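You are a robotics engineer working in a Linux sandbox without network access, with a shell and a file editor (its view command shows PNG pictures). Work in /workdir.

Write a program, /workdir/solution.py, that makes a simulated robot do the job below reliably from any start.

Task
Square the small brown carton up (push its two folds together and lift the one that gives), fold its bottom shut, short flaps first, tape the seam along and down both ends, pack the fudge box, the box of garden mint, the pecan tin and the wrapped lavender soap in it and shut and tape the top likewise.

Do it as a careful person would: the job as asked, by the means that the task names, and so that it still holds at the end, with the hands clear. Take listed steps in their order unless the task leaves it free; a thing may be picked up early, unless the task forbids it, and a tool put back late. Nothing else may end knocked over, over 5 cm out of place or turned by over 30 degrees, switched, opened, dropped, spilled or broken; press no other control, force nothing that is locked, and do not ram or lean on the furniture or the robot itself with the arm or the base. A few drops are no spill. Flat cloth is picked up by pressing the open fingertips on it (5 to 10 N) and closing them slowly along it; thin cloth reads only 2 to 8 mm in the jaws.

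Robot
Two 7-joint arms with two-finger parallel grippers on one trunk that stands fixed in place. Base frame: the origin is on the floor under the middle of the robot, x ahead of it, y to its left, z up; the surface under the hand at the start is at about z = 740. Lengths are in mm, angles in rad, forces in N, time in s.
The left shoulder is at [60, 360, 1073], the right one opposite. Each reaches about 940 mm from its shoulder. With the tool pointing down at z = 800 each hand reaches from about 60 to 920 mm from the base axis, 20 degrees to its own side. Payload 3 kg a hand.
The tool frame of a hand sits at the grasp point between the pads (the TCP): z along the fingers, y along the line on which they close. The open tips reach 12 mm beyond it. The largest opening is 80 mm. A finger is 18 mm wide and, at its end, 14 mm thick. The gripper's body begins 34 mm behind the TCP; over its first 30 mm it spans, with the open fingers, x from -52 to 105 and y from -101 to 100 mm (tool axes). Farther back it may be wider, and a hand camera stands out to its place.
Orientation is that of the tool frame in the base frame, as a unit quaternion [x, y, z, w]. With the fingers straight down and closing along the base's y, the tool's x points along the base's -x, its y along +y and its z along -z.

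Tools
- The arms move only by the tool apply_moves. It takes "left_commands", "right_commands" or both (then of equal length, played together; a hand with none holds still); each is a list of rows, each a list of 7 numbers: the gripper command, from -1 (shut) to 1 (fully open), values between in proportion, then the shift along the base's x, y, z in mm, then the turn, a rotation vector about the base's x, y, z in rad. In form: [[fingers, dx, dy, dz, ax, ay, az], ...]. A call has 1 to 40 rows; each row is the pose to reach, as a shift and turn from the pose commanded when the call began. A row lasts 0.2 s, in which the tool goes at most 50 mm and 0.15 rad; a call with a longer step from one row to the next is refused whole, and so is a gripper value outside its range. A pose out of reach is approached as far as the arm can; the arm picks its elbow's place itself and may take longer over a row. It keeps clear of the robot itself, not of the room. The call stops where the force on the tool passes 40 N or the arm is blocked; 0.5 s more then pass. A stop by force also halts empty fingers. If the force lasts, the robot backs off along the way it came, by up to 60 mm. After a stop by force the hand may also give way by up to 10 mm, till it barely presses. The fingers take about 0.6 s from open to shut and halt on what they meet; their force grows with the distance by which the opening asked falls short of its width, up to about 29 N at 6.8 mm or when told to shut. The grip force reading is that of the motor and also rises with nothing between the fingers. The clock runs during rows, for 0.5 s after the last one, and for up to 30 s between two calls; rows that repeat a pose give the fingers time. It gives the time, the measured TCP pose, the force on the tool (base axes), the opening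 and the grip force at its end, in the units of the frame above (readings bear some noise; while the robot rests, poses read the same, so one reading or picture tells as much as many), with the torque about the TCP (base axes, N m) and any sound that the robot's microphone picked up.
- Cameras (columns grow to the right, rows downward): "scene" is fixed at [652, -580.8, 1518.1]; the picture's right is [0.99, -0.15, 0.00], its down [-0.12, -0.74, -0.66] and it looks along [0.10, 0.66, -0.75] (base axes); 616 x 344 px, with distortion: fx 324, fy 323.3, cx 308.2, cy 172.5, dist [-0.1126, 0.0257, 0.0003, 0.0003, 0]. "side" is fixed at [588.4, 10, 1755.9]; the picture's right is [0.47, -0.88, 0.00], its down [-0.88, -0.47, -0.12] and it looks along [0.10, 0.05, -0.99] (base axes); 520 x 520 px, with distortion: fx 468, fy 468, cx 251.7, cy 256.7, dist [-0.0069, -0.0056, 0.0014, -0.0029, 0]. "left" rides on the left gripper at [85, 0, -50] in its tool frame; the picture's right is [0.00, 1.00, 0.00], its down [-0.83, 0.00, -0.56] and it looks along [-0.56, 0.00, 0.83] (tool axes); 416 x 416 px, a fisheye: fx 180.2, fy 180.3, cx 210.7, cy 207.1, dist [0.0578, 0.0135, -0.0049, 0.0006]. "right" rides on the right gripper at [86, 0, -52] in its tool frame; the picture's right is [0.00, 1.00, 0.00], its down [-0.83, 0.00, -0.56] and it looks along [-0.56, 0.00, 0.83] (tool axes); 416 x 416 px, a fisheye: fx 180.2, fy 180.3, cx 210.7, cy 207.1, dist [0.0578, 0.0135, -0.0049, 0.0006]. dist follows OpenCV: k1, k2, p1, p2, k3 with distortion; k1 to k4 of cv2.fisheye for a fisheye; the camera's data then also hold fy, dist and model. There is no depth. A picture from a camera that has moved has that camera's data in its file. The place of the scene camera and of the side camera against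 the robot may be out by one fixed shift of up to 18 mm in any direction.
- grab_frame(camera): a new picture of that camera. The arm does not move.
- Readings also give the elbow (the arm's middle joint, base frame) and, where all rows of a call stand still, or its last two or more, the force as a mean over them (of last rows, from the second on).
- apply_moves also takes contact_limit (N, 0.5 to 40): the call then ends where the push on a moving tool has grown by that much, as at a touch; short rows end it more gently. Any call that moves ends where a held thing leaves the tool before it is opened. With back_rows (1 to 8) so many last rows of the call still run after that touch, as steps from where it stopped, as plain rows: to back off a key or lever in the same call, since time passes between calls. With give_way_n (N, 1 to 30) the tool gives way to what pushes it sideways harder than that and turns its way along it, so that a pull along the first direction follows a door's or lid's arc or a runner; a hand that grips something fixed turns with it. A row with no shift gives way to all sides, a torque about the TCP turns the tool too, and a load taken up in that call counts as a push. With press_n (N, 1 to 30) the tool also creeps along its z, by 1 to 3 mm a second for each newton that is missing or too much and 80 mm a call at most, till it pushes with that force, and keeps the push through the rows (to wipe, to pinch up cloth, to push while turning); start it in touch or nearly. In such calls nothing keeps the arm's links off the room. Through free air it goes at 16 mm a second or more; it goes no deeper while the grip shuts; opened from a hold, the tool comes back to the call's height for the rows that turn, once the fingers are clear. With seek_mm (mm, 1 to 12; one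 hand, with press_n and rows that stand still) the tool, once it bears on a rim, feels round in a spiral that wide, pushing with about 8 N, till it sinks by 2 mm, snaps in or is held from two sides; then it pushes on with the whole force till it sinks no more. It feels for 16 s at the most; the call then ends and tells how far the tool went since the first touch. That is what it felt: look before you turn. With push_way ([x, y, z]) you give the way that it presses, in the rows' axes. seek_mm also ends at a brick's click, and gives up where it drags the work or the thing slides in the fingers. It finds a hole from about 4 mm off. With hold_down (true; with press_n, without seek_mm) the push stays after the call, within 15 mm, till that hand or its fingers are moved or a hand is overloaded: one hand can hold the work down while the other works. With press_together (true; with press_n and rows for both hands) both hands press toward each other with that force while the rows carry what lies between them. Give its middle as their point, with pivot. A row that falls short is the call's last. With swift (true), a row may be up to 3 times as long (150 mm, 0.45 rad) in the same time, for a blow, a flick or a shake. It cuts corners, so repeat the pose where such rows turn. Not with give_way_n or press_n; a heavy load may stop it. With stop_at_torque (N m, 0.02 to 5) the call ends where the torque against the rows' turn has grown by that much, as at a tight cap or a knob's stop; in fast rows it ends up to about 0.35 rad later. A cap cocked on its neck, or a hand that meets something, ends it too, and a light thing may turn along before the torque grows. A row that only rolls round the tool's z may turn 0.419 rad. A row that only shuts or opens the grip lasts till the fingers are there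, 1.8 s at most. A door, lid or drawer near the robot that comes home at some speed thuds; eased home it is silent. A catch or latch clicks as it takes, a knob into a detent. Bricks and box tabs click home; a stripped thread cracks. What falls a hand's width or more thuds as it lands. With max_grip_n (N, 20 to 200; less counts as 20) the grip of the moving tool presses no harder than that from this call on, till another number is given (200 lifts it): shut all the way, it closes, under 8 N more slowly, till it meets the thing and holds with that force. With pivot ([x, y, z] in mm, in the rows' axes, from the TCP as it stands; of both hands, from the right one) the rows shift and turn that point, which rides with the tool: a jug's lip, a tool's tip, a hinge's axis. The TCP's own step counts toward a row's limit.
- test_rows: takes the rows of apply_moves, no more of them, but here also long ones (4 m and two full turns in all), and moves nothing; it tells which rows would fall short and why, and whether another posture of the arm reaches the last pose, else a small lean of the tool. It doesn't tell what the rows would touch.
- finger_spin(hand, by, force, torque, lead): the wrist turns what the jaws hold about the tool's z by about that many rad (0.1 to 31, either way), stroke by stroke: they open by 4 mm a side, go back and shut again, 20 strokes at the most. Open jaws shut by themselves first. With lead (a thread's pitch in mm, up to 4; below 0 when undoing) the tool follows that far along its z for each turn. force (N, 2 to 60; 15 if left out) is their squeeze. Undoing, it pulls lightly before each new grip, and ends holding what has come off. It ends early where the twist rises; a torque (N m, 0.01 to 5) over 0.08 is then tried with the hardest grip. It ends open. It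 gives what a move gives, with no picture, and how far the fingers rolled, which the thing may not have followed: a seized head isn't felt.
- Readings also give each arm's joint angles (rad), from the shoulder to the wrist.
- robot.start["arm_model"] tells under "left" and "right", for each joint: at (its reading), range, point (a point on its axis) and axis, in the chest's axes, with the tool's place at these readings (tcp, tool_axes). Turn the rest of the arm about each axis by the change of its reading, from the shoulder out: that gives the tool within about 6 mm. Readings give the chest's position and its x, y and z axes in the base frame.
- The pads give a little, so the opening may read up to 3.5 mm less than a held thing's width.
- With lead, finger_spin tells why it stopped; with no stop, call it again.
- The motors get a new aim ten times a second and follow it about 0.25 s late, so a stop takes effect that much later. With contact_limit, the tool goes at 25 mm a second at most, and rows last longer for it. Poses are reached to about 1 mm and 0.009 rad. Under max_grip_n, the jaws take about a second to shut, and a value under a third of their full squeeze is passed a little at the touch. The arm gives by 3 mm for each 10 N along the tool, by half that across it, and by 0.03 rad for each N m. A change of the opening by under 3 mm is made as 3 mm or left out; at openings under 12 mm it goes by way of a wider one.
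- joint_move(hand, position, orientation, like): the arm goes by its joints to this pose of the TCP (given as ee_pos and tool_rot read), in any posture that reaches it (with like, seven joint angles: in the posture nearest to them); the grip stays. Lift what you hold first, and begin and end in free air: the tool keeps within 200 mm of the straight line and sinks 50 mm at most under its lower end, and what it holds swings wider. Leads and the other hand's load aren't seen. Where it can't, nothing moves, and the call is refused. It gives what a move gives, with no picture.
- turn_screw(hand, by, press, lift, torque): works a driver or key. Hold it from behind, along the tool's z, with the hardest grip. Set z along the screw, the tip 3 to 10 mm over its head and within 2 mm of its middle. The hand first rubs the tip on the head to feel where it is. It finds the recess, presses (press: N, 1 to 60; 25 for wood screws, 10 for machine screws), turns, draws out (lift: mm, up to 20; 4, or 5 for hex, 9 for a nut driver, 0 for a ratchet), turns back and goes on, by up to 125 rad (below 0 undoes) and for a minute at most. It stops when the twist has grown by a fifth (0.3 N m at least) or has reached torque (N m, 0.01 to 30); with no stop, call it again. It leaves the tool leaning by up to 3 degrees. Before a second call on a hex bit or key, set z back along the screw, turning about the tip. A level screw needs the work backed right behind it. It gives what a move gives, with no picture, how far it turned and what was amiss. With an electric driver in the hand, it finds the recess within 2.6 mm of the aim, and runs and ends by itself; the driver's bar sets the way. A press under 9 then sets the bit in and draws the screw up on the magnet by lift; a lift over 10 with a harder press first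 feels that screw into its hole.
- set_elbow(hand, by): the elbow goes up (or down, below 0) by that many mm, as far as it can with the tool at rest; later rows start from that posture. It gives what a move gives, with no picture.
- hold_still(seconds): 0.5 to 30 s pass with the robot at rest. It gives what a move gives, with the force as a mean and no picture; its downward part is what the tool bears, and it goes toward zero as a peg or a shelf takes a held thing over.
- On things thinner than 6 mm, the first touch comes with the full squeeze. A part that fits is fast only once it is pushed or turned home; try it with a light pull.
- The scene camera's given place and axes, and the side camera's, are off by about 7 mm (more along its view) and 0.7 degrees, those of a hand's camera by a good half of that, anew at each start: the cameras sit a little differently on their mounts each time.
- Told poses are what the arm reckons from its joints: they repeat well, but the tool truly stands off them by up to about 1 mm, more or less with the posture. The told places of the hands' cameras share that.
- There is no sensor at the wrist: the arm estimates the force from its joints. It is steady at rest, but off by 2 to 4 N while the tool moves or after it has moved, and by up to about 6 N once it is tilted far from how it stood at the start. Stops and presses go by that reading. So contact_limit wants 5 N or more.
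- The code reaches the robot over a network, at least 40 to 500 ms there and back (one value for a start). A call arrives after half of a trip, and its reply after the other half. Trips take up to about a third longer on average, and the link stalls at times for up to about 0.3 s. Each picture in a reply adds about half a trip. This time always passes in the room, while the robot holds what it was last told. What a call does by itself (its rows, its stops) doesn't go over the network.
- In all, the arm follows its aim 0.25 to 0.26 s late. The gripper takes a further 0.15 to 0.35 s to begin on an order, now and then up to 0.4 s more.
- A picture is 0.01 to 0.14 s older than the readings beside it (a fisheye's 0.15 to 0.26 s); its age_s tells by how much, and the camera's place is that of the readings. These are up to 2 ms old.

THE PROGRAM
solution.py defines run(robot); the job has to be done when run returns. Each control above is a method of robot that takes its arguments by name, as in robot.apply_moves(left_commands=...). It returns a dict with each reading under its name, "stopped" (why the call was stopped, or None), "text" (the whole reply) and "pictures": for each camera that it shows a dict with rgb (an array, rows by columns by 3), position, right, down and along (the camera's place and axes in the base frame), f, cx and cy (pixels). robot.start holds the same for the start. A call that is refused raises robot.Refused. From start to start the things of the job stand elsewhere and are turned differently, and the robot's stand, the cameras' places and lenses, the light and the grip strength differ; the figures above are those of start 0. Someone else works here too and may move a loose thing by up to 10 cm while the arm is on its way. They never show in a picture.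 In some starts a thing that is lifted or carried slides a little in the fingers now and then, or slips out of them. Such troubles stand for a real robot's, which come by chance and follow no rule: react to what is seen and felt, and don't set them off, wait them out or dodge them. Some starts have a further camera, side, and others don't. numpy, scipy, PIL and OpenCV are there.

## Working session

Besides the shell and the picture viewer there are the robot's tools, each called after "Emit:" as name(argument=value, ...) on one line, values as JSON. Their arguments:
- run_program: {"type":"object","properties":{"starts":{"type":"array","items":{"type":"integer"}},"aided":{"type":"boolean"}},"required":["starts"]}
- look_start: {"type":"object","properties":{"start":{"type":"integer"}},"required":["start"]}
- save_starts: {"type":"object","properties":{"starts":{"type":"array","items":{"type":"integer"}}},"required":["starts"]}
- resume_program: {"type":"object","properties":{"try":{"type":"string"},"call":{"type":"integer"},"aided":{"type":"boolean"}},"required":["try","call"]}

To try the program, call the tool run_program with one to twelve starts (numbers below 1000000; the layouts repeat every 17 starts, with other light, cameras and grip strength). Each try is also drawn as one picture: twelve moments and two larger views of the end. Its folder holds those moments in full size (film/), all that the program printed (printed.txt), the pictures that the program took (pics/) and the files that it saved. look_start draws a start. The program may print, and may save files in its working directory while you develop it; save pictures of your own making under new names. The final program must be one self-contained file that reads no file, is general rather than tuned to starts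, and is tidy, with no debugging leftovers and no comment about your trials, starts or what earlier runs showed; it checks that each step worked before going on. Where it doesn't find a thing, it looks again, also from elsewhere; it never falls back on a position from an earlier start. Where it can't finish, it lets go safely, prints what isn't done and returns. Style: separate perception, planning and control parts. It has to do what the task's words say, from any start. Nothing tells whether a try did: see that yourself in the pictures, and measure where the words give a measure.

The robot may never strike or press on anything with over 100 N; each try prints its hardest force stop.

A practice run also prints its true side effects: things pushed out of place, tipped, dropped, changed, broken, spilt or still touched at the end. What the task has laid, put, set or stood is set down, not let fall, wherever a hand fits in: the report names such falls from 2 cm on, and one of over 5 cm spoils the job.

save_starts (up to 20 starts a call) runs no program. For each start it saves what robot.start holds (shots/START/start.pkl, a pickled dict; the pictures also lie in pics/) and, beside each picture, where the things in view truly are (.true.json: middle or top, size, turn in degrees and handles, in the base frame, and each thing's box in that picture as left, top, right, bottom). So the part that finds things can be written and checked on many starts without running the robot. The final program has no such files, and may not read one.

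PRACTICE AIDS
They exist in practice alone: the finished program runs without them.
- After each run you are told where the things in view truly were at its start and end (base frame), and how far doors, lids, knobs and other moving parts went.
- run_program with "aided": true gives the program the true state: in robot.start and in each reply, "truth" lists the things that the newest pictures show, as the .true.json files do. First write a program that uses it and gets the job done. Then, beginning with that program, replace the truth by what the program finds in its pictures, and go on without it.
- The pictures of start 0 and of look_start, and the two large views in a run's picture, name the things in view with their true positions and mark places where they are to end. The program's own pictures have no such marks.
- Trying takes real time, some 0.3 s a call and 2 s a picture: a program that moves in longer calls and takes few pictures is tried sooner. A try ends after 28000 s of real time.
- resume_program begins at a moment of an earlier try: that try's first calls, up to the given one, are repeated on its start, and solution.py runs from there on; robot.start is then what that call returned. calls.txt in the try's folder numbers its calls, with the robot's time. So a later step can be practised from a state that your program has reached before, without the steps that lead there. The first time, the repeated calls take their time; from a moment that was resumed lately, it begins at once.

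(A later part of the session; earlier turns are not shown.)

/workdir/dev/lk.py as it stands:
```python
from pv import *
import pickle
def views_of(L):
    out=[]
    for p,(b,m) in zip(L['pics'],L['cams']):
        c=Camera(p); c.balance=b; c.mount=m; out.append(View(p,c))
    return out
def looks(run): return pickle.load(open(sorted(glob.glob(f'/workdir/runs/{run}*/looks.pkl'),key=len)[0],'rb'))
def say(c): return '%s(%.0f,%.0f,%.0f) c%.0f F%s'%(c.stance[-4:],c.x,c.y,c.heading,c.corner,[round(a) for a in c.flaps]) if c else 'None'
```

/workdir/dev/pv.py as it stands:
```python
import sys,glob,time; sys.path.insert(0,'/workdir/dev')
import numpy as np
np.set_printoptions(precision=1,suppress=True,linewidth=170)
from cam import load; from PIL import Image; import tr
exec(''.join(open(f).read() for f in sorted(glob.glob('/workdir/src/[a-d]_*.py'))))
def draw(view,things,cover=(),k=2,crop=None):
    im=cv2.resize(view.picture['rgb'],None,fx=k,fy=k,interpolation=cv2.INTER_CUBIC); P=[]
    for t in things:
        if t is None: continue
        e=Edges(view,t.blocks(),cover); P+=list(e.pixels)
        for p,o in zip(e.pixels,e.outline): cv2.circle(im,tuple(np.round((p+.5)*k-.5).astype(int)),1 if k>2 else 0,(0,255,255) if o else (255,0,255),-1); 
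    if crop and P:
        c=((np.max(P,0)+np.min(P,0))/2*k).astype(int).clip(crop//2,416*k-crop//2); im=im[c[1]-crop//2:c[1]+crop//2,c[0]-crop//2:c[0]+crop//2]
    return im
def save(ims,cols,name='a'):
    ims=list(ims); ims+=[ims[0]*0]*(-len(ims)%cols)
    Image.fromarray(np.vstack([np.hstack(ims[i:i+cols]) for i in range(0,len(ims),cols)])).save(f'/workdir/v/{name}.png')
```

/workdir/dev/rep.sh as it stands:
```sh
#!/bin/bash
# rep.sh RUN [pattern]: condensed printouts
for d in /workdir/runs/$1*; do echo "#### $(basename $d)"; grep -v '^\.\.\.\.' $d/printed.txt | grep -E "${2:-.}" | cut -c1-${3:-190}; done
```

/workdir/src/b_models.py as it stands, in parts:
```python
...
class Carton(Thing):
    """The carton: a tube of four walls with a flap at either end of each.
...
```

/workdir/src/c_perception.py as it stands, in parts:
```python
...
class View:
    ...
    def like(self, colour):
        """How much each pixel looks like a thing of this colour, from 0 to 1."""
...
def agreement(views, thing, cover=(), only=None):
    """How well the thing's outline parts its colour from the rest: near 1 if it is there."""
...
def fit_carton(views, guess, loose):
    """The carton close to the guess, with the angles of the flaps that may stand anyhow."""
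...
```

Emit:
run_program(starts=[51,52,63,53,54,55,57,58], aided=true)

```text
start 51: the program ran to its end; ended at 886 s after 373 calls; force stops 0; side effects: none; picture: runs/094_start51/film.png
truly, at the start (base frame, mm): small brown carton middle [736.0, -52.0, 742.0], turned -93.0 degrees; fudge box middle [739.0, 313.0, 760.0], turned 180.0 degrees; small brown carton inside top [691.0, -50.0, 818.0], turned -93.0 degrees; box of garden mint middle [738.0, 213.0, 764.0], turned 180.0 degrees; pecan tin middle [642.0, 313.0, 763.0], turned 180.0 degrees; wrapped lavender soap middle [641.0, 218.0, 757.0], turned 180.0 degrees; small brown carton back bottom flap middle [640.0, -197.0, 751.0], turned to 0.0 degrees (shut 90.0, open 0.0); wooden gift tray middle [693.0, 263.0, 745.0], turned 180.0 degrees; small brown carton front bottom flap middle [647.0, -48.0, 742.0], turned to 0.0 degrees (shut 90.0, open 0.0); small brown carton left bottom flap middle [652.0, -18.0, 748.0], turned to 0.0 degrees (shut 90.0, open 0.0); small brown carton back wall middle [729.0, -202.0, 751.0], turned to 178.0 degrees (shut 90.0, open 0.0); lid middle [750.0, 610.0, 1010.0], turned 90.0 degrees; small brown carton left wall middle [737.0, -22.0, 748.0], turned to 2.0 degrees (shut 90.0, open 0.0); water bottle middle [750.0, 610.0, 906.0], turned 90.0 degrees; fish oil capsule middle [470.0, 613.0, 810.0], turned 2.0 degrees; small brown carton back top flap middle [818.0, -206.0, 751.0], turned to 0.0 degrees (shut 90.0, open 0.0)
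truly, at the end (base frame, mm): small brown carton middle [662.0, -183.0, 792.0], turned 160.0 degrees; fudge box middle [675.0, -139.0, 759.0], turned -111.0 degrees; small brown carton inside top [688.0, -111.0, 748.0], turned 160.0 degrees; box of garden mint middle [700.0, -72.0, 767.0], turned 159.0 degrees; pecan tin middle [700.0, -73.0, 806.0], turned -121.0 degrees; wrapped lavender soap middle [675.0, -138.0, 788.0], turned 159.0 degrees; small brown carton left top flap middle [749.0, -136.0, 839.0], turned to 90.0 degrees (shut 90.0, open 0.0); small brown carton front top flap middle [675.0, -148.0, 843.0], turned to 90.3 degrees (shut 90.0, open 0.0); small brown carton left wall middle [786.0, -147.0, 792.0], turned to 87.6 degrees (shut 90.0, open 0.0); small brown carton right top flap middle [622.0, -85.0, 839.0], turned to 90.0 degrees (shut 90.0, open 0.0); small brown carton back top flap middle [696.0, -73.0, 843.0], turned to 90.3 degrees (shut 90.0, open 0.0); small brown carton right wall middle [585.0, -73.0, 792.0], turned to 87.6 degrees (shut 90.0, open 0.0); small brown carton left bottom flap middle [749.0, -136.0, 745.0], turned to 89.7 degrees (shut 90.0, open 0.0); small brown carton back wall middle [709.0, -37.0, 792.0], turned to 92.4 degrees (shut 90.0, open 0.0); small brown carton front bottom flap middle [675.0, -148.0, 742.0], turned to 90.0 degrees (shut 90.0, open 0.0); small brown carton back bottom flap middle [696.0, -73.0, 742.0], turned to 90.0 degrees (shut 90.0, open 0.0)
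truly, parts that move: small brown carton back bottom flap turns from 90 (shut) to 0 (open) degrees: 0 at the start, -1.4 to 90.3 on the way, 90 at the end; small brown carton front bottom flap turns from 90 (shut) to 0 (open) degrees: 0 at the start, -1.4 to 90.2 on the way, 90 at the end; small brown carton left bottom flap turns from 90 (shut) to 0 (open) degrees: 0 at the start, 0 to 150 on the way, 89.7 at the end; small brown carton back wall turns from 90 (shut) to 0 (open) degrees: 178 at the start, 45 to 178 on the way, 92.4 at the end; small brown carton left wall turns from 90 (shut) to 0 (open) degrees: 2 at the start, 2 to 135 on the way, 87.6 at the end; small brown carton back top flap turns from 90 (shut) to 0 (open) degrees: 0 at the start, -121.1 to 90.3 on the way, 90.3 at the end; small brown carton left top flap turns from 90 (shut) to 0 (open) degrees: 0 at the start, 0 to 148.9 on the way, 90 at the end; small brown carton front top flap turns from 90 (shut) to 0 (open) degrees: 0 at the start, -122.3 to 90.3 on the way, 90.3 at the end

start 52: the program ran to its end; ended at 741 s after 348 calls; force stops 0; side effects: none; picture: runs/094_start52/film.png
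truly, at the start (base frame, mm): small brown carton middle [771.0, -168.0, 742.0], turned -99.0 degrees; fudge box middle [731.0, 179.0, 760.0], turned -87.0 degrees; small brown carton inside top [727.0, -161.0, 818.0], turned -99.0 degrees; box of garden mint middle [831.0, 184.0, 764.0], turned -87.0 degrees; pecan tin middle [736.0, 82.0, 763.0], turned -87.0 degrees; wrapped lavender soap middle [831.0, 87.0, 757.0], turned -87.0 degrees; lid middle [750.0, 510.0, 1010.0], turned 90.0 degrees; water bottle middle [750.0, 510.0, 906.0], turned 90.0 degrees; fish oil capsule middle [470.0, 513.0, 810.0], turned 2.0 degrees; wooden gift tray middle [783.0, 137.0, 745.0], turned -87.0 degrees; pill dish middle [470.0, 530.0, 810.0], turned 0.0 degrees; fish oil capsule middle [470.0, 533.0, 810.0], turned 2.0 degrees; small brown carton back bottom flap middle [660.0, -302.0, 751.0], turned to 0.0 degrees (shut 90.0, open 0.0); fish oil capsule middle [470.0, 553.0, 810.0], turned 2.0 degrees; small brown carton front bottom flap middle [683.0, -154.0, 742.0], turned to 0.0 degrees (shut 90.0, open 0.0); small brown carton left bottom flap middle [692.0, -125.0, 748.0], turned to 0.0 degrees (shut 90.0, open 0.0)
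truly, at the end (base frame, mm): small brown carton middle [663.0, -242.0, 792.0], turned 160.0 degrees; fudge box middle [675.0, -199.0, 759.0], turned -110.0 degrees; small brown carton inside top [689.0, -170.0, 748.0], turned 160.0 degrees; box of garden mint middle [697.0, -133.0, 767.0], turned -20.0 degrees; pecan tin middle [698.0, -134.0, 806.0], turned -10.0 degrees; wrapped lavender soap middle [673.0, -203.0, 788.0], turned -20.0 degrees; small brown carton left top flap middle [751.0, -193.0, 839.0], turned to 90.1 degrees (shut 90.0, open 0.0); small brown carton front top flap middle [676.0, -206.0, 843.0], turned to 90.3 degrees (shut 90.0, open 0.0); small brown carton left wall middle [787.0, -205.0, 792.0], turned to 87.7 degrees (shut 90.0, open 0.0); small brown carton right top flap middle [622.0, -144.0, 839.0], turned to 90.2 degrees (shut 90.0, open 0.0); small brown carton back top flap middle [697.0, -131.0, 843.0], turned to 90.3 degrees (shut 90.0, open 0.0); small brown carton right wall middle [586.0, -133.0, 792.0], turned to 87.7 degrees (shut 90.0, open 0.0); small brown carton left bottom flap middle [751.0, -193.0, 745.0], turned to 89.7 degrees (shut 90.0, open 0.0); small brown carton back wall middle [710.0, -96.0, 792.0], turned to 92.3 degrees (shut 90.0, open 0.0); small brown carton front bottom flap middle [676.0, -206.0, 742.0], turned to 90.0 degrees (shut 90.0, open 0.0); small brown carton back bottom flap middle [697.0, -131.0, 742.0], turned to 90.0 degrees (shut 90.0, open 0.0)
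truly, parts that move: small brown carton back bottom flap turns from 90 (shut) to 0 (open) degrees: 0 at the start, -1.5 to 90.3 on the way, 90 at the end; small brown carton front bottom flap turns from 90 (shut) to 0 (open) degrees: 0 at the start, -1.5 to 90.2 on the way, 90 at the end; small brown carton left bottom flap turns from 90 (shut) to 0 (open) degrees: 0 at the start, 0 to 149.8 on the way, 89.7 at the end; small brown carton back wall turns from 90 (shut) to 0 (open) degrees: 178 at the start, 45 to 178 on the way, 92.3 at the end; small brown carton left wall turns from 90 (shut) to 0 (open) degrees: 2 at the start, 2 to 135 on the way, 87.7 at the end; small brown carton back top flap turns from 90 (shut) to 0 (open) degrees: 0 at the start, -121.7 to 90.3 on the way, 90.3 at the end; small brown carton left top flap turns from 90 (shut) to 0 (open) degrees: 0 at the start, 0 to 149 on the way, 90.1 at the end; small brown carton front top flap turns from 90 (shut) to 0 (open) degrees: 0 at the start, -121.5 to 90.3 on the way, 90.3 at the end

start 63: the program ran to its end; ended at 820 s after 354 calls; force stops 0; side effects: none; picture: runs/094_start63/film.png
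truly, at the start (base frame, mm): small brown carton middle [733.0, -117.0, 742.0], turned -74.0 degrees; fudge box middle [725.0, 216.0, 760.0], turned -117.0 degrees; small brown carton inside top [690.0, -130.0, 818.0], turned -74.0 degrees; box of garden mint middle [814.0, 170.0, 764.0], turned -117.0 degrees; pecan tin middle [681.0, 130.0, 763.0], turned -117.0 degrees; wrapped lavender soap middle [765.0, 86.0, 757.0], turned -117.0 degrees; small brown carton front bottom flap middle [647.0, -142.0, 742.0], turned to 0.0 degrees (shut 90.0, open 0.0); small brown carton left bottom flap middle [643.0, -112.0, 748.0], turned to 0.0 degrees (shut 90.0, open 0.0); small brown carton back bottom flap middle [688.0, -286.0, 751.0], turned to 0.0 degrees (shut 90.0, open 0.0); lid middle [800.0, 510.0, 1010.0], turned 90.0 degrees; small brown carton left wall middle [725.0, -88.0, 748.0], turned to 2.0 degrees (shut 90.0, open 0.0); small brown carton back wall middle [774.0, -262.0, 751.0], turned to 178.0 degrees (shut 90.0, open 0.0); wooden gift tray middle [749.0, 153.0, 745.0], turned -117.0 degrees; fish oil capsule middle [520.0, 513.0, 810.0], turned 2.0 degrees; water bottle middle [800.0, 510.0, 906.0], turned 90.0 degrees; small brown carton left top flap middle [806.0, -65.0, 748.0], turned to 0.0 degrees (shut 90.0, open 0.0)
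truly, at the end (base frame, mm): small brown carton middle [674.0, -223.0, 792.0], turned 159.0 degrees; fudge box middle [690.0, -181.0, 759.0], turned -110.0 degrees; small brown carton inside top [701.0, -151.0, 748.0], turned 159.0 degrees; box of garden mint middle [715.0, -111.0, 767.0], turned -20.0 degrees; pecan tin middle [714.0, -111.0, 806.0], turned -43.0 degrees; wrapped lavender soap middle [690.0, -177.0, 788.0], turned -19.0 degrees; small brown carton left top flap middle [762.0, -176.0, 839.0], turned to 90.0 degrees (shut 90.0, open 0.0); small brown carton front top flap middle [687.0, -187.0, 843.0], turned to 90.2 degrees (shut 90.0, open 0.0); small brown carton left wall middle [798.0, -188.0, 792.0], turned to 87.7 degrees (shut 90.0, open 0.0); small brown carton right top flap middle [634.0, -125.0, 839.0], turned to 90.0 degrees (shut 90.0, open 0.0); small brown carton back top flap middle [709.0, -113.0, 843.0], turned to 90.3 degrees (shut 90.0, open 0.0); small brown carton left bottom flap middle [762.0, -176.0, 745.0], turned to 89.7 degrees (shut 90.0, open 0.0); small brown carton right wall middle [598.0, -113.0, 792.0], turned to 87.7 degrees (shut 90.0, open 0.0); small brown carton back wall middle [723.0, -77.0, 792.0], turned to 92.3 degrees (shut 90.0, open 0.0); small brown carton front bottom flap middle [687.0, -187.0, 742.0], turned to 90.0 degrees (shut 90.0, open 0.0); small brown carton back bottom flap middle [709.0, -113.0, 742.0], turned to 90.0 degrees (shut 90.0, open 0.0)
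truly, parts that move: small brown carton front bottom flap turns from 90 (shut) to 0 (open) degrees: 0 at the start, -1.5 to 90.2 on the way, 90 at the end; small brown carton left bottom flap turns from 90 (shut) to 0 (open) degrees: 0 at the start, 0 to 149.4 on the way, 89.7 at the end; small brown carton back bottom flap turns from 90 (shut) to 0 (open) degrees: 0 at the start, -1.5 to 90.3 on the way, 90 at the end; small brown carton left wall turns from 90 (shut) to 0 (open) degrees: 2 at the start, 2 to 135 on the way, 87.7 at the end; small brown carton back wall turns from 90 (shut) to 0 (open) degrees: 178 at the start, 45 to 178 on the way, 92.3 at the end; small brown carton left top flap turns from 90 (shut) to 0 (open) degrees: 0 at the start, -0.5 to 148.9 on the way, 90 at the end; small brown carton front top flap turns from 90 (shut) to 0 (open) degrees: 0 at the start, -122.3 to 90.3 on the way, 90.2 at the end; small brown carton back top flap turns from 90 (shut) to 0 (open) degrees: 0 at the start, -122.1 to 90.3 on the way, 90.3 at the end

start 53: the program ran to its end; ended at 901 s after 443 calls; force stops 0; side effects: none; picture: runs/094_start53/film.png
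truly, at the start (base frame, mm): small brown carton middle [640.0, -72.0, 742.0], turned -86.0 degrees; fudge box middle [624.0, 131.0, 760.0], turned 70.0 degrees; small brown carton inside top [595.0, -75.0, 818.0], turned -86.0 degrees; box of garden mint middle [530.0, 165.0, 764.0], turned 70.0 degrees; pecan tin middle [657.0, 222.0, 763.0], turned 70.0 degrees; wrapped lavender soap middle [567.0, 254.0, 757.0], turned 70.0 degrees; small brown carton back bottom flap middle [561.0, -227.0, 751.0], turned to 0.0 degrees (shut 90.0, open 0.0); small brown carton right bottom flap middle [567.0, -257.0, 744.0], turned to -0.0 degrees (shut 90.0, open 0.0); wooden gift tray middle [592.0, 190.0, 745.0], turned 70.0 degrees; lid middle [650.0, 560.0, 1010.0], turned 90.0 degrees; small brown carton front bottom flap middle [551.0, -78.0, 742.0], turned to 0.0 degrees (shut 90.0, open 0.0); small brown carton back wall middle [650.0, -221.0, 751.0], turned to 178.0 degrees (shut 90.0, open 0.0); small brown carton left bottom flap middle [553.0, -47.0, 748.0], turned to 0.0 degrees (shut 90.0, open 0.0); small brown carton left wall middle [638.0, -42.0, 748.0], turned to 2.0 degrees (shut 90.0, open 0.0); water bottle middle [650.0, 560.0, 906.0], turned 90.0 degrees; small brown carton back top flap middle [738.0, -215.0, 751.0], turned to 0.0 degrees (shut 90.0, open 0.0)
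truly, at the end (base frame, mm): small brown carton middle [600.0, -208.0, 792.0], turned 159.0 degrees; fudge box middle [613.0, -164.0, 759.0], turned 70.0 degrees; small brown carton inside top [627.0, -136.0, 748.0], turned 159.0 degrees; box of garden mint middle [636.0, -97.0, 767.0], turned 159.0 degrees; pecan tin middle [636.0, -98.0, 806.0], turned 134.0 degrees; wrapped lavender soap middle [609.0, -166.0, 788.0], turned 158.0 degrees; small brown carton left top flap middle [688.0, -160.0, 839.0], turned to 90.1 degrees (shut 90.0, open 0.0); small brown carton right top flap middle [560.0, -109.0, 839.0], turned to 90.9 degrees (shut 90.0, open 0.0); small brown carton front top flap middle [613.0, -172.0, 843.0], turned to 90.3 degrees (shut 90.0, open 0.0); small brown carton back top flap middle [635.0, -98.0, 843.0], turned to 90.3 degrees (shut 90.0, open 0.0); small brown carton left wall middle [724.0, -172.0, 792.0], turned to 87.6 degrees (shut 90.0, open 0.0); small brown carton right wall middle [524.0, -97.0, 792.0], turned to 87.6 degrees (shut 90.0, open 0.0); small brown carton back wall middle [648.0, -62.0, 792.0], turned to 92.4 degrees (shut 90.0, open 0.0); small brown carton left bottom flap middle [688.0, -160.0, 745.0], turned to 89.7 degrees (shut 90.0, open 0.0); small brown carton front bottom flap middle [613.0, -172.0, 742.0], turned to 90.0 degrees (shut 90.0, open 0.0); small brown carton back bottom flap middle [635.0, -98.0, 742.0], turned to 90.0 degrees (shut 90.0, open 0.0)
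truly, parts that move: small brown carton back bottom flap turns from 90 (shut) to 0 (open) degrees: 0 at the start, -2.1 to 90.3 on the way, 90 at the end; small brown carton right bottom flap turns from 90 (shut) to 0 (open) degrees: -0 at the start, -0 to 149.9 on the way, 89.7 at the end; small brown carton front bottom flap turns from 90 (shut) to 0 (open) degrees: 0 at the start, -2.7 to 90.3 on the way, 90 at the end; small brown carton back wall turns from 90 (shut) to 0 (open) degrees: 178 at the start, 45 to 178 on the way, 92.4 at the end; small brown carton left bottom flap turns from 90 (shut) to 0 (open) degrees: 0 at the start, 0 to 150.3 on the way, 89.7 at the end; small brown carton left wall turns from 90 (shut) to 0 (open) degrees: 2 at the start, 2 to 135 on the way, 87.6 at the end; small brown carton back top flap turns from 90 (shut) to 0 (open) degrees: 0 at the start, -115 to 90.3 on the way, 90.3 at the end; small brown carton left top flap turns from 90 (shut) to 0 (open) degrees: 0 at the start, -0.1 to 148.4 on the way, 90.1 at the end

start 54: the program ran to its end; ended at 874 s after 383 calls; force stops 0; side effects: none; picture: runs/094_start54/film.png
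truly, at the start (base frame, mm): small brown carton middle [635.0, -11.0, 742.0], turned -65.0 degrees; fudge box middle [609.0, 297.0, 760.0], turned -78.0 degrees; small brown carton inside top [595.0, -30.0, 818.0], turned -65.0 degrees; box of garden mint middle [706.0, 318.0, 764.0], turned -78.0 degrees; pecan tin middle [629.0, 202.0, 763.0], turned -78.0 degrees; wrapped lavender soap middle [722.0, 222.0, 757.0], turned -78.0 degrees; small brown carton back bottom flap middle [619.0, -184.0, 751.0], turned to 0.0 degrees (shut 90.0, open 0.0); small brown carton back wall middle [699.0, -146.0, 751.0], turned to 178.0 degrees (shut 90.0, open 0.0); small brown carton back top flap middle [780.0, -108.0, 751.0], turned to 0.0 degrees (shut 90.0, open 0.0); blue tape gun middle [706.0, -380.0, 769.0], turned 8.0 degrees; small brown carton front bottom flap middle [555.0, -49.0, 742.0], turned to 0.0 degrees (shut 90.0, open 0.0); small brown carton left bottom flap middle [545.0, -20.0, 748.0], turned to 0.0 degrees (shut 90.0, open 0.0); lid middle [700.0, 610.0, 1010.0], turned 90.0 degrees; small brown carton left wall middle [622.0, 16.0, 748.0], turned to 2.0 degrees (shut 90.0, open 0.0); fish oil capsule middle [420.0, 613.0, 810.0], turned 2.0 degrees; small brown carton front top flap middle [715.0, 27.0, 742.0], turned to 0.0 degrees (shut 90.0, open 0.0)
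truly, at the end (base frame, mm): small brown carton middle [607.0, -180.0, 792.0], turned 160.0 degrees; fudge box middle [620.0, -138.0, 759.0], turned -110.0 degrees; small brown carton inside top [634.0, -108.0, 748.0], turned 160.0 degrees; box of garden mint middle [644.0, -70.0, 767.0], turned -20.0 degrees; pecan tin middle [644.0, -69.0, 806.0], turned -7.0 degrees; wrapped lavender soap middle [620.0, -135.0, 788.0], turned -20.0 degrees; small brown carton left top flap middle [695.0, -133.0, 839.0], turned to 90.1 degrees (shut 90.0, open 0.0); small brown carton right top flap middle [567.0, -82.0, 839.0], turned to 90.0 degrees (shut 90.0, open 0.0); small brown carton front top flap middle [620.0, -145.0, 843.0], turned to 90.3 degrees (shut 90.0, open 0.0); small brown carton left wall middle [731.0, -144.0, 792.0], turned to 87.6 degrees (shut 90.0, open 0.0); small brown carton back top flap middle [641.0, -70.0, 843.0], turned to 90.3 degrees (shut 90.0, open 0.0); small brown carton right wall middle [531.0, -70.0, 792.0], turned to 87.6 degrees (shut 90.0, open 0.0); small brown carton back wall middle [655.0, -34.0, 792.0], turned to 92.4 degrees (shut 90.0, open 0.0); small brown carton left bottom flap middle [695.0, -133.0, 745.0], turned to 89.7 degrees (shut 90.0, open 0.0); blue tape gun middle [707.0, -379.0, 769.0], turned 9.0 degrees; small brown carton front bottom flap middle [620.0, -145.0, 742.0], turned to 90.0 degrees (shut 90.0, open 0.0)
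truly, parts that move: small brown carton back bottom flap turns from 90 (shut) to 0 (open) degrees: 0 at the start, -3.7 to 90.4 on the way, 90 at the end; small brown carton back wall turns from 90 (shut) to 0 (open) degrees: 178 at the start, 45 to 178 on the way, 92.4 at the end; small brown carton back top flap turns from 90 (shut) to 0 (open) degrees: 0 at the start, -121.1 to 90.3 on the way, 90.3 at the end; small brown carton front bottom flap turns from 90 (shut) to 0 (open) degrees: 0 at the start, -3.9 to 90.3 on the way, 90 at the end; small brown carton left bottom flap turns from 90 (shut) to 0 (open) degrees: 0 at the start, 0 to 149.9 on the way, 89.7 at the end; small brown carton left wall turns from 90 (shut) to 0 (open) degrees: 2 at the start, 2 to 135 on the way, 87.6 at the end; small brown carton front top flap turns from 90 (shut) to 0 (open) degrees: 0 at the start, -122.1 to 90.3 on the way, 90.3 at the end; small brown carton left top flap turns from 90 (shut) to 0 (open) degrees: 0 at the start, -0.3 to 149 on the way, 90.1 at the end

start 55: the program ran to its end; ended at 892 s after 352 calls; force stops 0; side effects: none; picture: runs/094_start55/film.png
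truly, at the start (base frame, mm): small brown carton middle [592.0, -70.0, 742.0], turned -62.0 degrees; fudge box middle [626.0, 228.0, 760.0], turned -81.0 degrees; small brown carton inside top [553.0, -91.0, 818.0], turned -62.0 degrees; box of garden mint middle [724.0, 244.0, 764.0], turned -81.0 degrees; pecan tin middle [641.0, 133.0, 763.0], turned -81.0 degrees; wrapped lavender soap middle [735.0, 148.0, 757.0], turned -81.0 degrees; small brown carton back bottom flap middle [585.0, -244.0, 751.0], turned to 0.0 degrees (shut 90.0, open 0.0); small brown carton back wall middle [663.0, -202.0, 751.0], turned to 178.0 degrees (shut 90.0, open 0.0); wooden gift tray middle [682.0, 192.0, 745.0], turned -81.0 degrees; small brown carton front bottom flap middle [514.0, -112.0, 742.0], turned to 0.0 degrees (shut 90.0, open 0.0); small brown carton back top flap middle [741.0, -160.0, 751.0], turned to 0.0 degrees (shut 90.0, open 0.0); small brown carton left bottom flap middle [503.0, -83.0, 748.0], turned to 0.0 degrees (shut 90.0, open 0.0); small brown carton left wall middle [578.0, -43.0, 748.0], turned to 2.0 degrees (shut 90.0, open 0.0); small brown carton front top flap middle [671.0, -28.0, 742.0], turned to 0.0 degrees (shut 90.0, open 0.0); small brown carton left top flap middle [653.0, -3.0, 748.0], turned to 0.0 degrees (shut 90.0, open 0.0); lid middle [650.0, 560.0, 1010.0], turned 90.0 degrees
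truly, at the end (base frame, mm): small brown carton middle [599.0, -202.0, 792.0], turned 159.0 degrees; fudge box middle [612.0, -159.0, 759.0], turned -111.0 degrees; small brown carton inside top [626.0, -130.0, 748.0], turned 159.0 degrees; box of garden mint middle [638.0, -91.0, 767.0], turned -21.0 degrees; pecan tin middle [637.0, -91.0, 806.0], turned -8.0 degrees; wrapped lavender soap middle [611.0, -158.0, 788.0], turned -21.0 degrees; small brown carton left top flap middle [687.0, -154.0, 839.0], turned to 90.1 degrees (shut 90.0, open 0.0); small brown carton right top flap middle [560.0, -103.0, 839.0], turned to 90.0 degrees (shut 90.0, open 0.0); small brown carton front top flap middle [613.0, -166.0, 843.0], turned to 90.3 degrees (shut 90.0, open 0.0); small brown carton left wall middle [723.0, -166.0, 792.0], turned to 87.6 degrees (shut 90.0, open 0.0); small brown carton back top flap middle [634.0, -91.0, 843.0], turned to 90.3 degrees (shut 90.0, open 0.0); small brown carton right wall middle [523.0, -91.0, 792.0], turned to 87.6 degrees (shut 90.0, open 0.0); small brown carton back wall middle [647.0, -56.0, 792.0], turned to 92.4 degrees (shut 90.0, open 0.0); small brown carton left bottom flap middle [687.0, -154.0, 745.0], turned to 89.7 degrees (shut 90.0, open 0.0); small brown carton front bottom flap middle [613.0, -166.0, 742.0], turned to 90.0 degrees (shut 90.0, open 0.0); carton leaflet middle [984.0, -193.0, 873.0], turned -96.0 degrees
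truly, parts that move: small brown carton back bottom flap turns from 90 (shut) to 0 (open) degrees: 0 at the start, -5.6 to 90.3 on the way, 90 at the end; small brown carton back wall turns from 90 (shut) to 0 (open) degrees: 178 at the start, 45 to 178 on the way, 92.4 at the end; small brown carton front bottom flap turns from 90 (shut) to 0 (open) degrees: 0 at the start, -6.2 to 90.3 on the way, 90 at the end; small brown carton back top flap turns from 90 (shut) to 0 (open) degrees: 0 at the start, -122.1 to 90.3 on the way, 90.3 at the end; small brown carton left bottom flap turns from 90 (shut) to 0 (open) degrees: 0 at the start, 0 to 150 on the way, 89.7 at the end; small brown carton left wall turns from 90 (shut) to 0 (open) degrees: 2 at the start, 2 to 135 on the way, 87.6 at the end; small brown carton front top flap turns from 90 (shut) to 0 (open) degrees: 0 at the start, -123.7 to 90.3 on the way, 90.3 at the end; small brown carton left top flap turns from 90 (shut) to 0 (open) degrees: 0 at the start, -0.1 to 148.9 on the way, 90.1 at the end

start 57: the program ran to its end; ended at 791 s after 351 calls; force stops 0; side effects: none; picture: runs/094_start57/film.png
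truly, at the start (base frame, mm): fudge box middle [546.0, 305.0, 760.0], turned -97.0 degrees; small brown carton inside top [577.0, -29.0, 818.0], turned -105.0 degrees; box of garden mint middle [645.0, 292.0, 764.0], turned -97.0 degrees; pecan tin middle [534.0, 209.0, 763.0], turned -97.0 degrees; wrapped lavender soap middle [628.0, 197.0, 757.0], turned -97.0 degrees; small brown carton back wall middle [581.0, -186.0, 751.0], turned to 178.0 degrees (shut 90.0, open 0.0); small brown carton back bottom flap middle [495.0, -162.0, 751.0], turned to 0.0 degrees (shut 90.0, open 0.0); small brown carton right wall middle [572.0, -215.0, 744.0], turned to 2.0 degrees (shut 90.0, open 0.0); small brown carton back top flap middle [666.0, -209.0, 751.0], turned to 0.0 degrees (shut 90.0, open 0.0); small brown carton right bottom flap middle [491.0, -192.0, 744.0], turned to -0.0 degrees (shut 90.0, open 0.0); small brown carton right top flap middle [654.0, -237.0, 744.0], turned to -0.0 degrees (shut 90.0, open 0.0); small brown carton left wall middle [628.0, -12.0, 748.0], turned to 2.0 degrees (shut 90.0, open 0.0); small brown carton front bottom flap middle [535.0, -17.0, 742.0], turned to 0.0 degrees (shut 90.0, open 0.0); small brown carton left bottom flap middle [546.0, 11.0, 748.0], turned to 0.0 degrees (shut 90.0, open 0.0); small brown carton front top flap middle [706.0, -65.0, 742.0], turned to 0.0 degrees (shut 90.0, open 0.0); small brown carton left top flap middle [710.0, -35.0, 748.0], turned to 0.0 degrees (shut 90.0, open 0.0)
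truly, at the end (base frame, mm): small brown carton middle [603.0, -182.0, 792.0], turned 161.0 degrees; fudge box middle [615.0, -137.0, 759.0], turned -109.0 degrees; small brown carton inside top [628.0, -109.0, 748.0], turned 161.0 degrees; box of garden mint middle [638.0, -67.0, 767.0], turned -19.0 degrees; pecan tin middle [639.0, -67.0, 806.0], turned -24.0 degrees; wrapped lavender soap middle [615.0, -134.0, 788.0], turned -18.0 degrees; small brown carton left top flap middle [689.0, -132.0, 839.0], turned to 90.1 degrees (shut 90.0, open 0.0); small brown carton right top flap middle [560.0, -85.0, 839.0], turned to 90.5 degrees (shut 90.0, open 0.0); small brown carton front top flap middle [615.0, -146.0, 843.0], turned to 90.3 degrees (shut 90.0, open 0.0); small brown carton back top flap middle [634.0, -70.0, 843.0], turned to 90.3 degrees (shut 90.0, open 0.0); small brown carton left wall middle [726.0, -142.0, 792.0], turned to 87.5 degrees (shut 90.0, open 0.0); small brown carton right wall middle [524.0, -74.0, 792.0], turned to 87.5 degrees (shut 90.0, open 0.0); small brown carton back wall middle [647.0, -34.0, 792.0], turned to 92.5 degrees (shut 90.0, open 0.0); small brown carton left bottom flap middle [689.0, -132.0, 745.0], turned to 89.7 degrees (shut 90.0, open 0.0); small brown carton front bottom flap middle [615.0, -146.0, 742.0], turned to 90.0 degrees (shut 90.0, open 0.0); small brown carton back bottom flap middle [634.0, -70.0, 742.0], turned to 90.0 degrees (shut 90.0, open 0.0)
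truly, parts that move: small brown carton back wall turns from 90 (shut) to 0 (open) degrees: 178 at the start, 45 to 178 on the way, 92.5 at the end; small brown carton back bottom flap turns from 90 (shut) to 0 (open) degrees: 0 at the start, -6.2 to 90.3 on the way, 90 at the end; small brown carton right wall turns from 90 (shut) to 0 (open) degrees: 2 at the start, 2 to 135 on the way, 87.5 at the end; small brown carton back top flap turns from 90 (shut) to 0 (open) degrees: 0 at the start, -123.2 to 90.3 on the way, 90.3 at the end; small brown carton right bottom flap turns from 90 (shut) to 0 (open) degrees: -0 at the start, -0 to 150.3 on the way, 89.7 at the end; small brown carton right top flap turns from 90 (shut) to 0 (open) degrees: -0 at the start, -1.2 to 149.8 on the way, 90.5 at the end; small brown carton left wall turns from 90 (shut) to 0 (open) degrees: 2 at the start, 2 to 135 on the way, 87.5 at the end; small brown carton front bottom flap turns from 90 (shut) to 0 (open) degrees: 0 at the start, -6.7 to 90.3 on the way, 90 at the end

start 58: the program ran to its end; ended at 813 s after 356 calls; force stops 0; side effects: none; picture: runs/094_start58/film.png
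truly, at the start (base frame, mm): small brown carton middle [591.0, -99.0, 742.0], turned -65.0 degrees; fudge box middle [601.0, 230.0, 760.0], turned -68.0 degrees; small brown carton inside top [550.0, -118.0, 818.0], turned -65.0 degrees; box of garden mint middle [694.0, 267.0, 764.0], turned -68.0 degrees; pecan tin middle [638.0, 140.0, 763.0], turned -68.0 degrees; wrapped lavender soap middle [726.0, 176.0, 757.0], turned -68.0 degrees; small brown carton back bottom flap middle [573.0, -272.0, 751.0], turned to 0.0 degrees (shut 90.0, open 0.0); small brown carton back wall middle [654.0, -235.0, 751.0], turned to 178.0 degrees (shut 90.0, open 0.0); small brown carton back top flap middle [734.0, -198.0, 751.0], turned to 0.0 degrees (shut 90.0, open 0.0); wooden gift tray middle [665.0, 207.0, 745.0], turned -68.0 degrees; small brown carton front bottom flap middle [510.0, -136.0, 742.0], turned to 0.0 degrees (shut 90.0, open 0.0); small brown carton left bottom flap middle [501.0, -107.0, 748.0], turned to 0.0 degrees (shut 90.0, open 0.0); small brown carton left wall middle [578.0, -72.0, 748.0], turned to 2.0 degrees (shut 90.0, open 0.0); blue tape gun middle [640.0, -494.0, 769.0], turned 7.0 degrees; lid middle [650.0, 560.0, 1010.0], turned 90.0 degrees; small brown carton front top flap middle [672.0, -62.0, 742.0], turned to 0.0 degrees (shut 90.0, open 0.0)
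truly, at the end (base frame, mm): small brown carton middle [596.0, -199.0, 792.0], turned 160.0 degrees; fudge box middle [608.0, -156.0, 759.0], turned -109.0 degrees; small brown carton inside top [622.0, -126.0, 748.0], turned 160.0 degrees; box of garden mint middle [633.0, -85.0, 767.0], turned -19.0 degrees; pecan tin middle [632.0, -84.0, 806.0], turned 9.0 degrees; wrapped lavender soap middle [609.0, -154.0, 788.0], turned -18.0 degrees; small brown carton left top flap middle [684.0, -150.0, 839.0], turned to 90.0 degrees (shut 90.0, open 0.0); small brown carton right top flap middle [555.0, -101.0, 839.0], turned to 90.2 degrees (shut 90.0, open 0.0); small brown carton front top flap middle [609.0, -163.0, 843.0], turned to 90.3 degrees (shut 90.0, open 0.0); small brown carton left wall middle [720.0, -161.0, 792.0], turned to 87.6 degrees (shut 90.0, open 0.0); small brown carton back top flap middle [629.0, -88.0, 843.0], turned to 90.3 degrees (shut 90.0, open 0.0); small brown carton right wall middle [519.0, -90.0, 792.0], turned to 87.6 degrees (shut 90.0, open 0.0); small brown carton back wall middle [642.0, -52.0, 792.0], turned to 92.4 degrees (shut 90.0, open 0.0); small brown carton left bottom flap middle [684.0, -150.0, 745.0], turned to 89.7 degrees (shut 90.0, open 0.0); small brown carton front bottom flap middle [609.0, -163.0, 742.0], turned to 90.0 degrees (shut 90.0, open 0.0); small brown carton back bottom flap middle [629.0, -88.0, 742.0], turned to 90.0 degrees (shut 90.0, open 0.0)
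truly, parts that move: small brown carton back bottom flap turns from 90 (shut) to 0 (open) degrees: 0 at the start, -1.6 to 90.4 on the way, 90 at the end; small brown carton back wall turns from 90 (shut) to 0 (open) degrees: 178 at the start, 45 to 178 on the way, 92.4 at the end; small brown carton back top flap turns from 90 (shut) to 0 (open) degrees: 0 at the start, -122.2 to 90.3 on the way, 90.3 at the end; small brown carton front bottom flap turns from 90 (shut) to 0 (open) degrees: 0 at the start, -1.8 to 90.3 on the way, 90 at the end; small brown carton left bottom flap turns from 90 (shut) to 0 (open) degrees: 0 at the start, 0 to 149.5 on the way, 89.7 at the end; small brown carton left wall turns from 90 (shut) to 0 (open) degrees: 2 at the start, 2 to 135 on the way, 87.6 at the end; small brown carton front top flap turns from 90 (shut) to 0 (open) degrees: 0 at the start, -123.3 to 90.3 on the way, 90.3 at the end; small brown carton left top flap turns from 90 (shut) to 0 (open) degrees: 0 at the start, -0.2 to 148.8 on the way, 90 at the end
```

```bash
cd /workdir; dev/rep.sh 094 'FAIL|anew|TAPE|== end|Trace|Error|stopped|thud|None|HANDLE|reach' 150
```

```text
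#### 094_start51
  HANDLE #97 0.048 27414 [325, 325]
  HANDLE #99 0.031 27414 [325, 324]
  TAPE #129 [1.0, 1.0, 1.0] laps(682,-111,-20) c88 F[99, 98, 90, 90] a0.75
    #249 pick_up:2011 F[2 0 0][-2  0  1] w44.9,80.0 stopped in row 2 (left hand): the held thing left the tool; the commanded pose is now the 
Starting the step anew: stopped in row 2 (left hand): the held thing left the tool; the commanded pose is now the measured one.
    #250 withdraw:1567 F[2 0 0][-1  0  1] w25.2,80.0 stopped in row 1 (left hand): the held thing left the tool; the commanded pose is now the 
  der soap #259 None err None ([643.0, 223.0, 757.0], [744.0, 770.0], 0)
  der soap #261 None err None ([643.0, 223.0, 757.0], [744.0, 770.0], 0)
  HANDLE #341 0.049 27278 [326, 324]
  HANDLE #343 0.038 27278 [326, 324]
  TAPE #373 [1.0, 1.0, 1.0] ight(686,-111,-21) c93 F[89, 88, 90, 90] a0.76
== end #373 t885
#### 094_start52
  HANDLE #95 0.068 30969 [332, 332]
  HANDLE #97 0.056 30969 [332, 332]
  TAPE #127 [1.0, 1.0, 1.0] laps(682,-170,-21) c88 F[101, 100, 90, 90] a0.77
  HANDLE #317 0.058 30565 [331, 332]
  HANDLE #319 0.051 30565 [331, 332]
  TAPE #348 [1.0, 1.0, 1.0] ight(687,-168,-21) c93 F[89, 89, 90, 90] a0.72
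== end #348 t741
#### 094_start53
  HANDLE #96 0.063 22936 [311, 310]
  HANDLE #98 0.843 22936 [311, 329]
    #100 jm tape_seam right [-0.2, 0.5, -0.1, 1.6, 1.7, 1.5, 1.4] -> [-0.3  0.4 -0.2  1.7  1.6  1.7  0.8] stopped (right hand): the held thing left th
Starting the step anew: stopped (right hand): the held thing left the tool; the commanded pose is now the measured one.
  gun #109 None err None ([877.0, -503.0, 769.0], [740.0, 798.0], 0)
    #119 come_down_on:1862 F[0 0 2][-2  0  3] w80.0,0.0 stopped in row 4 (right hand): the force on the tool changed by as much as was asked; the 
  TAPE #146 [0.1, 0.0, 0.0] laps(618,-136,-21) c88 F[101, 99, 90, 90] a0.70
  HANDLE #164 0.054 23290 [312, 311]
  HANDLE #166 0.029 23290 [312, 312]
  TAPE #197 [1.0, 1.0, 1.0] laps(619,-133,-20) c88 F[101, 99, 90, 90] a0.73
    #296 put_in:2017 F[-1  0  3][-2  1  1] w33.9,79.6 stopped in row 3 (left hand): the held thing left the tool; the commanded pose is now the 
Starting the step anew: stopped in row 3 (left hand): the held thing left the tool; the commanded pose is now the measured one.
  ecan tin #306 None err None ([658.0, 229.0, 763.0], [744.0, 782.0], 0)
  ecan tin #308 None err None ([658.0, 229.0, 763.0], [744.0, 782.0], 0)
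  HANDLE #411 0.062 23121 [311, 310]
  HANDLE #413 0.039 23121 [311, 310]
  TAPE #443 [1.0, 1.0, 1.0] ight(623,-133,-22) c93 F[89, 90, 90, 90] a0.68
== end #443 t900
#### 094_start54
  HANDLE #97 0.051 25481 [315, 321]
  HANDLE #99 0.040 25481 [315, 321]
  TAPE #129 [1.0, 1.0, 1.0] laps(629,-108,-20) c87 F[99, 99, 89, 90] a0.77
Starting the step anew: the box of garden mint is not between the fingers.
  den mint #212 None err None ([616.0, 278.0, 764.0], [744.0, 784.0], 0)
  den mint #214 None err None ([616.0, 278.0, 764.0], [744.0, 784.0], 0)
    #227 pick_up:2003 F[-3  0  2][-2  0  0] w80.0,79.8 stopped in row 2 (left hand): the force on the tool changed by as much as was asked; the c
    #229 pick_up:2003 F[-2  0  1][-1  0 -2] w80.0,79.8 stopped in row 2 (left hand): the force on the tool changed by as much as was asked; the c
  HANDLE #350 0.042 25561 [316, 321]
  HANDLE #352 0.031 25561 [316, 321]
  TAPE #383 [1.0, 1.0, 1.0] ight(630,-107,-20) c93 F[91, 90, 90, 90] a0.79
== end #383 t873
#### 094_start55
  HANDLE #96 0.049 28307 [325, 324]
  HANDLE #98 0.038 28307 [325, 324]
  TAPE #128 [1.0, 1.0, 1.0] laps(622,-127,-19) c88 F[98, 98, 89, 89] a0.73
  HANDLE #320 0.046 29063 [327, 326]
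  HANDLE #322 0.036 29063 [327, 326]
  TAPE #352 [1.0, 1.0, 1.0] ight(624,-128,-22) c93 F[89, 89, 90, 90] a0.75
== end #352 t891
#### 094_start57
  HANDLE #96 0.053 29458 [326, 323]
  HANDLE #98 0.036 29458 [326, 323]
  TAPE #128 [1.0, 1.0, 1.0] laps(622,-109,-19) c88 F[101, 100, 89, 89] a0.78
  HANDLE #319 0.048 29100 [325, 323]
  HANDLE #321 0.033 29100 [325, 323]
  TAPE #351 [1.0, 1.0, 1.0] ight(626,-108,-19) c93 F[89, 90, 89, 89] a0.76
== end #351 t790
#### 094_start58
  look #59 t151 None a0.00 | true laps(622,-108,-86) c87 F[102, 101, -2, -2] 4.3s
  HANDLE #99 0.057 25513 [314, 317]
  HANDLE #101 0.047 25513 [314, 317]
  TAPE #131 [1.0, 1.0, 1.0] laps(621,-128,-18) c86 F[100, 100, 90, 90] a0.73
  HANDLE #323 0.045 25902 [316, 317]
  HANDLE #325 0.029 25902 [316, 317]
  TAPE #356 [1.0, 1.0, 1.0] ight(619,-125,-19) c91 F[90, 91, 90, 90] a0.68
== end #356 t812
#### 094_start63
  HANDLE #98 0.063 27596 [319, 319]
  HANDLE #100 0.044 27596 [319, 320]
  TAPE #131 [1.0, 1.0, 1.0] laps(698,-149,-20) c88 F[100, 99, 90, 90] a0.76
  HANDLE #322 0.063 28015 [320, 320]
  HANDLE #324 0.046 28015 [320, 320]
  TAPE #354 [1.0, 1.0, 1.0] ight(698,-152,-21) c92 F[89, 88, 90, 90] a0.66
== end #354 t820
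```

```bash
cd /workdir; dev/rep.sh 094_start54 '[a-z]' 190 | sed -n '/== 8/,/== 9/p'; dev/rep.sh 094_start53 '[a-z]' 190 | sed -n '/== 4/,/TAPE/p'; dev/rep.sh 094 'look #' 100 | grep -o ' a0\.[0-9]*' | sort | uniq -c | head -20;  dev/rep.sh 094_start58 'look #' 130; cd dev; cat > t.py <<'E'
from lk import *
L=[l for l in looks('094_start58') if 'guesses' in l and 55<l['n']<64]; ims=[]
for l in L:
    V=views_of(l); t=Carton(**l['truth']); c=fit_carton(V,Carton(**l['guesses'][0]),range(4))
    print(say(t),say(c),[agreement([v],t) for v in V],agreement(V,c))
    for v in V: ims+=[draw(v,[t],k=2,crop=416),cv2.resize(np.dstack([(v.like('card')*255).astype(np.uint8)]*3),(416,416))]
save(ims,4)
E
python t.py
```

```text
== 8 packing the box of garden mint #194 t470
  den mint #200 (705,318,-78) a1.00 err [-1.3 -0.3  0.2] ('', [744.0, 784.0], 0)
Starting the step anew: the box of garden mint is not between the fingers.
  look #209 t497 ight(625,-102,-107) c92 F[0, 0, -69, -69] a0.71 | true ight(626,-102,-107) c92 F[0, 0, -70, -70] 0.9s
  den mint #212 None err None ([616.0, 278.0, 764.0], [744.0, 784.0], 0)
  den mint #214 None err None ([616.0, 278.0, 764.0], [744.0, 784.0], 0)
  den mint #220 (615,278,-79) a0.79 err [-0.8 -0.4 -0.8] ('', [744.0, 784.0], 0)
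  den mint #225 (615,278,-78) a0.96 err [-1.5  0.  -0.4] ('', [744.0, 784.0], 0)
    #227 pick_up:2003 F[-3  0  2][-2  0  0] w80.0,79.8 stopped in row 2 (left hand): the force on the tool changed by as much as was asked; the c
    #229 pick_up:2003 F[-2  0  1][-1  0 -2] w80.0,79.8 stopped in row 2 (left hand): the force on the tool changed by as much as was asked; the c
    #232 den mint in hand [-8.7 -0.1 20.7] w70.0 
  look #243 t552 ight(626,-101,-107) c92 F[0, 0, -69, -69] a0.72 | true ight(626,-102,-107) c92 F[0, 0, -70, -70] 0.9s
  den mint #246 (670,-117,73) a0.71 err [ 4.6 -3.9 -0.4] ('', [747.0, 787.0], 0)
== 9 packing the pecan tin #246 t558
== 4 taping the bottom #76 t179
  gun #81 (671,-480,10) a0.93 err [-0.5  3.3  0.4] ('', [740.0, 798.0], 0)
  gun #88 (670,-480,10) a0.92 err [-0.6  3.1  0.4] ('', [740.0, 798.0], 0)
    #92 tape gun in hand [-32.5  16.1  -1.4] w21.8 
    #100 jm tape_seam right [-0.2, 0.5, -0.1, 1.6, 1.7, 1.5, 1.4] -> [-0.3  0.4 -0.2  1.7  1.6  1.7  0.8] stopped (right hand): the held thing left the tool; the commanded pose is now the me
Starting the step anew: stopped (right hand): the held thing left the tool; the commanded pose is now the measured one.
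  gun #109 None err None ([877.0, -503.0, 769.0], [740.0, 798.0], 0)
  gun #111 (876,-498,145) a0.89 err [-0.8  5.1  0.5] ('', [740.0, 798.0], 0)
  gun #116 (877,-503,144) a0.92 err [ 0.3 -0.3  0.3] ('', [740.0, 798.0], 0)
    #119 come_down_on:1862 F[0 0 2][-2  0  3] w80.0,0.0 stopped in row 4 (right hand): the force on the tool changed by as much as was asked; the 
  gun #127 (703,-467,147) a0.87 err [1.7 2.5 0.7] ('', [740.0, 798.0], 0)
    #131 tape gun in hand [-45.6  17.6  -2.2] w21.8 
  gun #140 (671,-478,11) a0.93 err [-0.4  3.4  0.6] ('', [740.0, 798.0], 0)
  look #143 t299 laps(619,-135,-20) c87 F[101, 99, 53, 49] a0.80 | true laps(619,-137,-20) c87 F[91, 91, 53, 53] 0.6s
  TAPE #146 [0.1, 0.0, 0.0] laps(618,-136,-21) c88 F[101, 99, 90, 90] a0.70
      1  a0.00
      1  a0.59
      1  a0.61
      1  a0.62
      2  a0.63
      2  a0.64
      2  a0.65
      3  a0.66
      2  a0.67
      5  a0.68
      6  a0.69
      7  a0.70
      8  a0.71
     14  a0.72
      9  a0.73
     11  a0.74
     14  a0.75
      9  a0.76
     15  a0.77
     10  a0.78
#### 094_start58
  look #19 t30 ying(650,-159,-93) c2 F[0, 0, 0, 0] a0.92 | true ying(650,-160,-94) c2 F[0, 0, 0, 0] 0.5s
  look #39 t89 ying(648,-178,-92) c80 F[1, 0, 0, 0] a0.74 | true ying(648,-178,-93) c80 F[0, 0, 0, 0] 0.5s
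  look #51 t117 laps(623,-107,-90) c78 F[1, 1, 0, 0] a0.61 | true laps(622,-107,-90) c78 F[0, 0, 0, 0] 4.6s
  look #59 t151 None a0.00 | true laps(622,-108,-86) c87 F[102, 101, -2, -2] 4.3s
  look #62 t158 laps(623,-108,-86) c88 F[100, 100, -3, -2] a0.69 | true laps(622,-108,-86) c87 F[102, 101, -2, -2] 0.9s
  look #72 t178 laps(620,-130,-20) c88 F[100, 100, -1, 1] a0.75 | true laps(619,-129,-20) c87 F[95, 95, -2, 0] 0.6s
  look #79 t198 laps(620,-128,-19) c89 F[100, 100, 51, 50] a0.70 | true laps(619,-129,-19) c87 F[91, 91, 50, 51] 0.6s
  look #127 t314 laps(621,-127,-19) c88 F[100, 100, 81, 71] a0.79 | true laps(620,-128,-19) c88 F[91, 90, 90, 90] 0.5s
  look #134 t323 laps(621,-128,-19) c87 F[100, 100, 90, 90] a0.72 | true laps(620,-128,-19) c88 F[91, 90, 90, 90] 0.2s
  look #149 t366 ight(623,-128,-18) c93 F[0, 0, 1, 1] a0.76 | true ight(622,-128,-19) c92 F[0, 0, 1, 0] 0.7s
  look #153 t372 ight(623,-128,-18) c93 F[0, 1, 2, 1] a0.79 | true ight(622,-128,-19) c92 F[0, 0, 1, 0] 0.8s
  look #161 t392 ight(622,-128,-17) c93 F[0, 1, -69, -67] a0.72 | true ight(622,-127,-18) c92 F[0, 0, -70, -71] 1.1s
  look #172 t417 ight(624,-100,-99) c93 F[1, 1, -68, -71] a0.68 | true ight(624,-100,-99) c92 F[0, 0, -70, -71] 0.9s
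  look #193 t455 ight(624,-101,-99) c92 F[1, -1, -69, -70] a0.67 | true ight(624,-100,-99) c92 F[0, 0, -70, -71] 0.9s
  look #216 t494 ight(624,-100,-99) c92 F[0, 0, -69, -71] a0.70 | true ight(624,-100,-99) c92 F[0, 0, -70, -71] 0.9s
  look #239 t532 ight(623,-100,-99) c92 F[0, 1, -70, -72] a0.67 | true ight(624,-100,-99) c92 F[0, 0, -70, -71] 0.9s
  look #262 t573 ight(624,-100,-99) c92 F[0, -1, -69, -70] a0.70 | true ight(624,-100,-99) c92 F[0, -1, -70, -71] 0.9s
  look #272 t607 ight(622,-101,-98) c91 F[89, 89, -66, -70] a0.69 | true ight(623,-100,-100) c92 F[90, 90, -70, -71] 0.9s
  look #284 t640 ight(617,-128,-20) c93 F[90, 90, -69, 0] a0.76 | true ight(616,-128,-21) c92 F[90, 90, -70, 0] 0.6s
  look #296 t670 ight(620,-127,-20) c92 F[90, 90, 1, -3] a0.77 | true ight(619,-127,-20) c92 F[90, 90, 0, -4] 0.5s
  look #303 t690 ight(619,-127,-19) c93 F[90, 90, 37, 37] a0.73 | true ight(618,-127,-19) c92 F[90, 90, 36, 37] 0.5s
  look #352 t806 ight(620,-125,-19) c93 F[90, 91, 82, 71] a0.71 | true ight(619,-125,-20) c92 F[90, 90, 90, 90] 0.6s
laps(622,-108,-86) c87 F[102, 101, -2, -2] laps(623,-108,-86) c87 F[101, 100, -3, 0] [np.float32(0.43248546), np.float32(0.51823527)] 0.51994586
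laps(622,-108,-86) c87 F[102, 101, -2, -2] laps(623,-108,-86) c88 F[100, 100, -3, -2] [np.float32(0.7212283), np.float32(0.63278323)] 0.69219846
```

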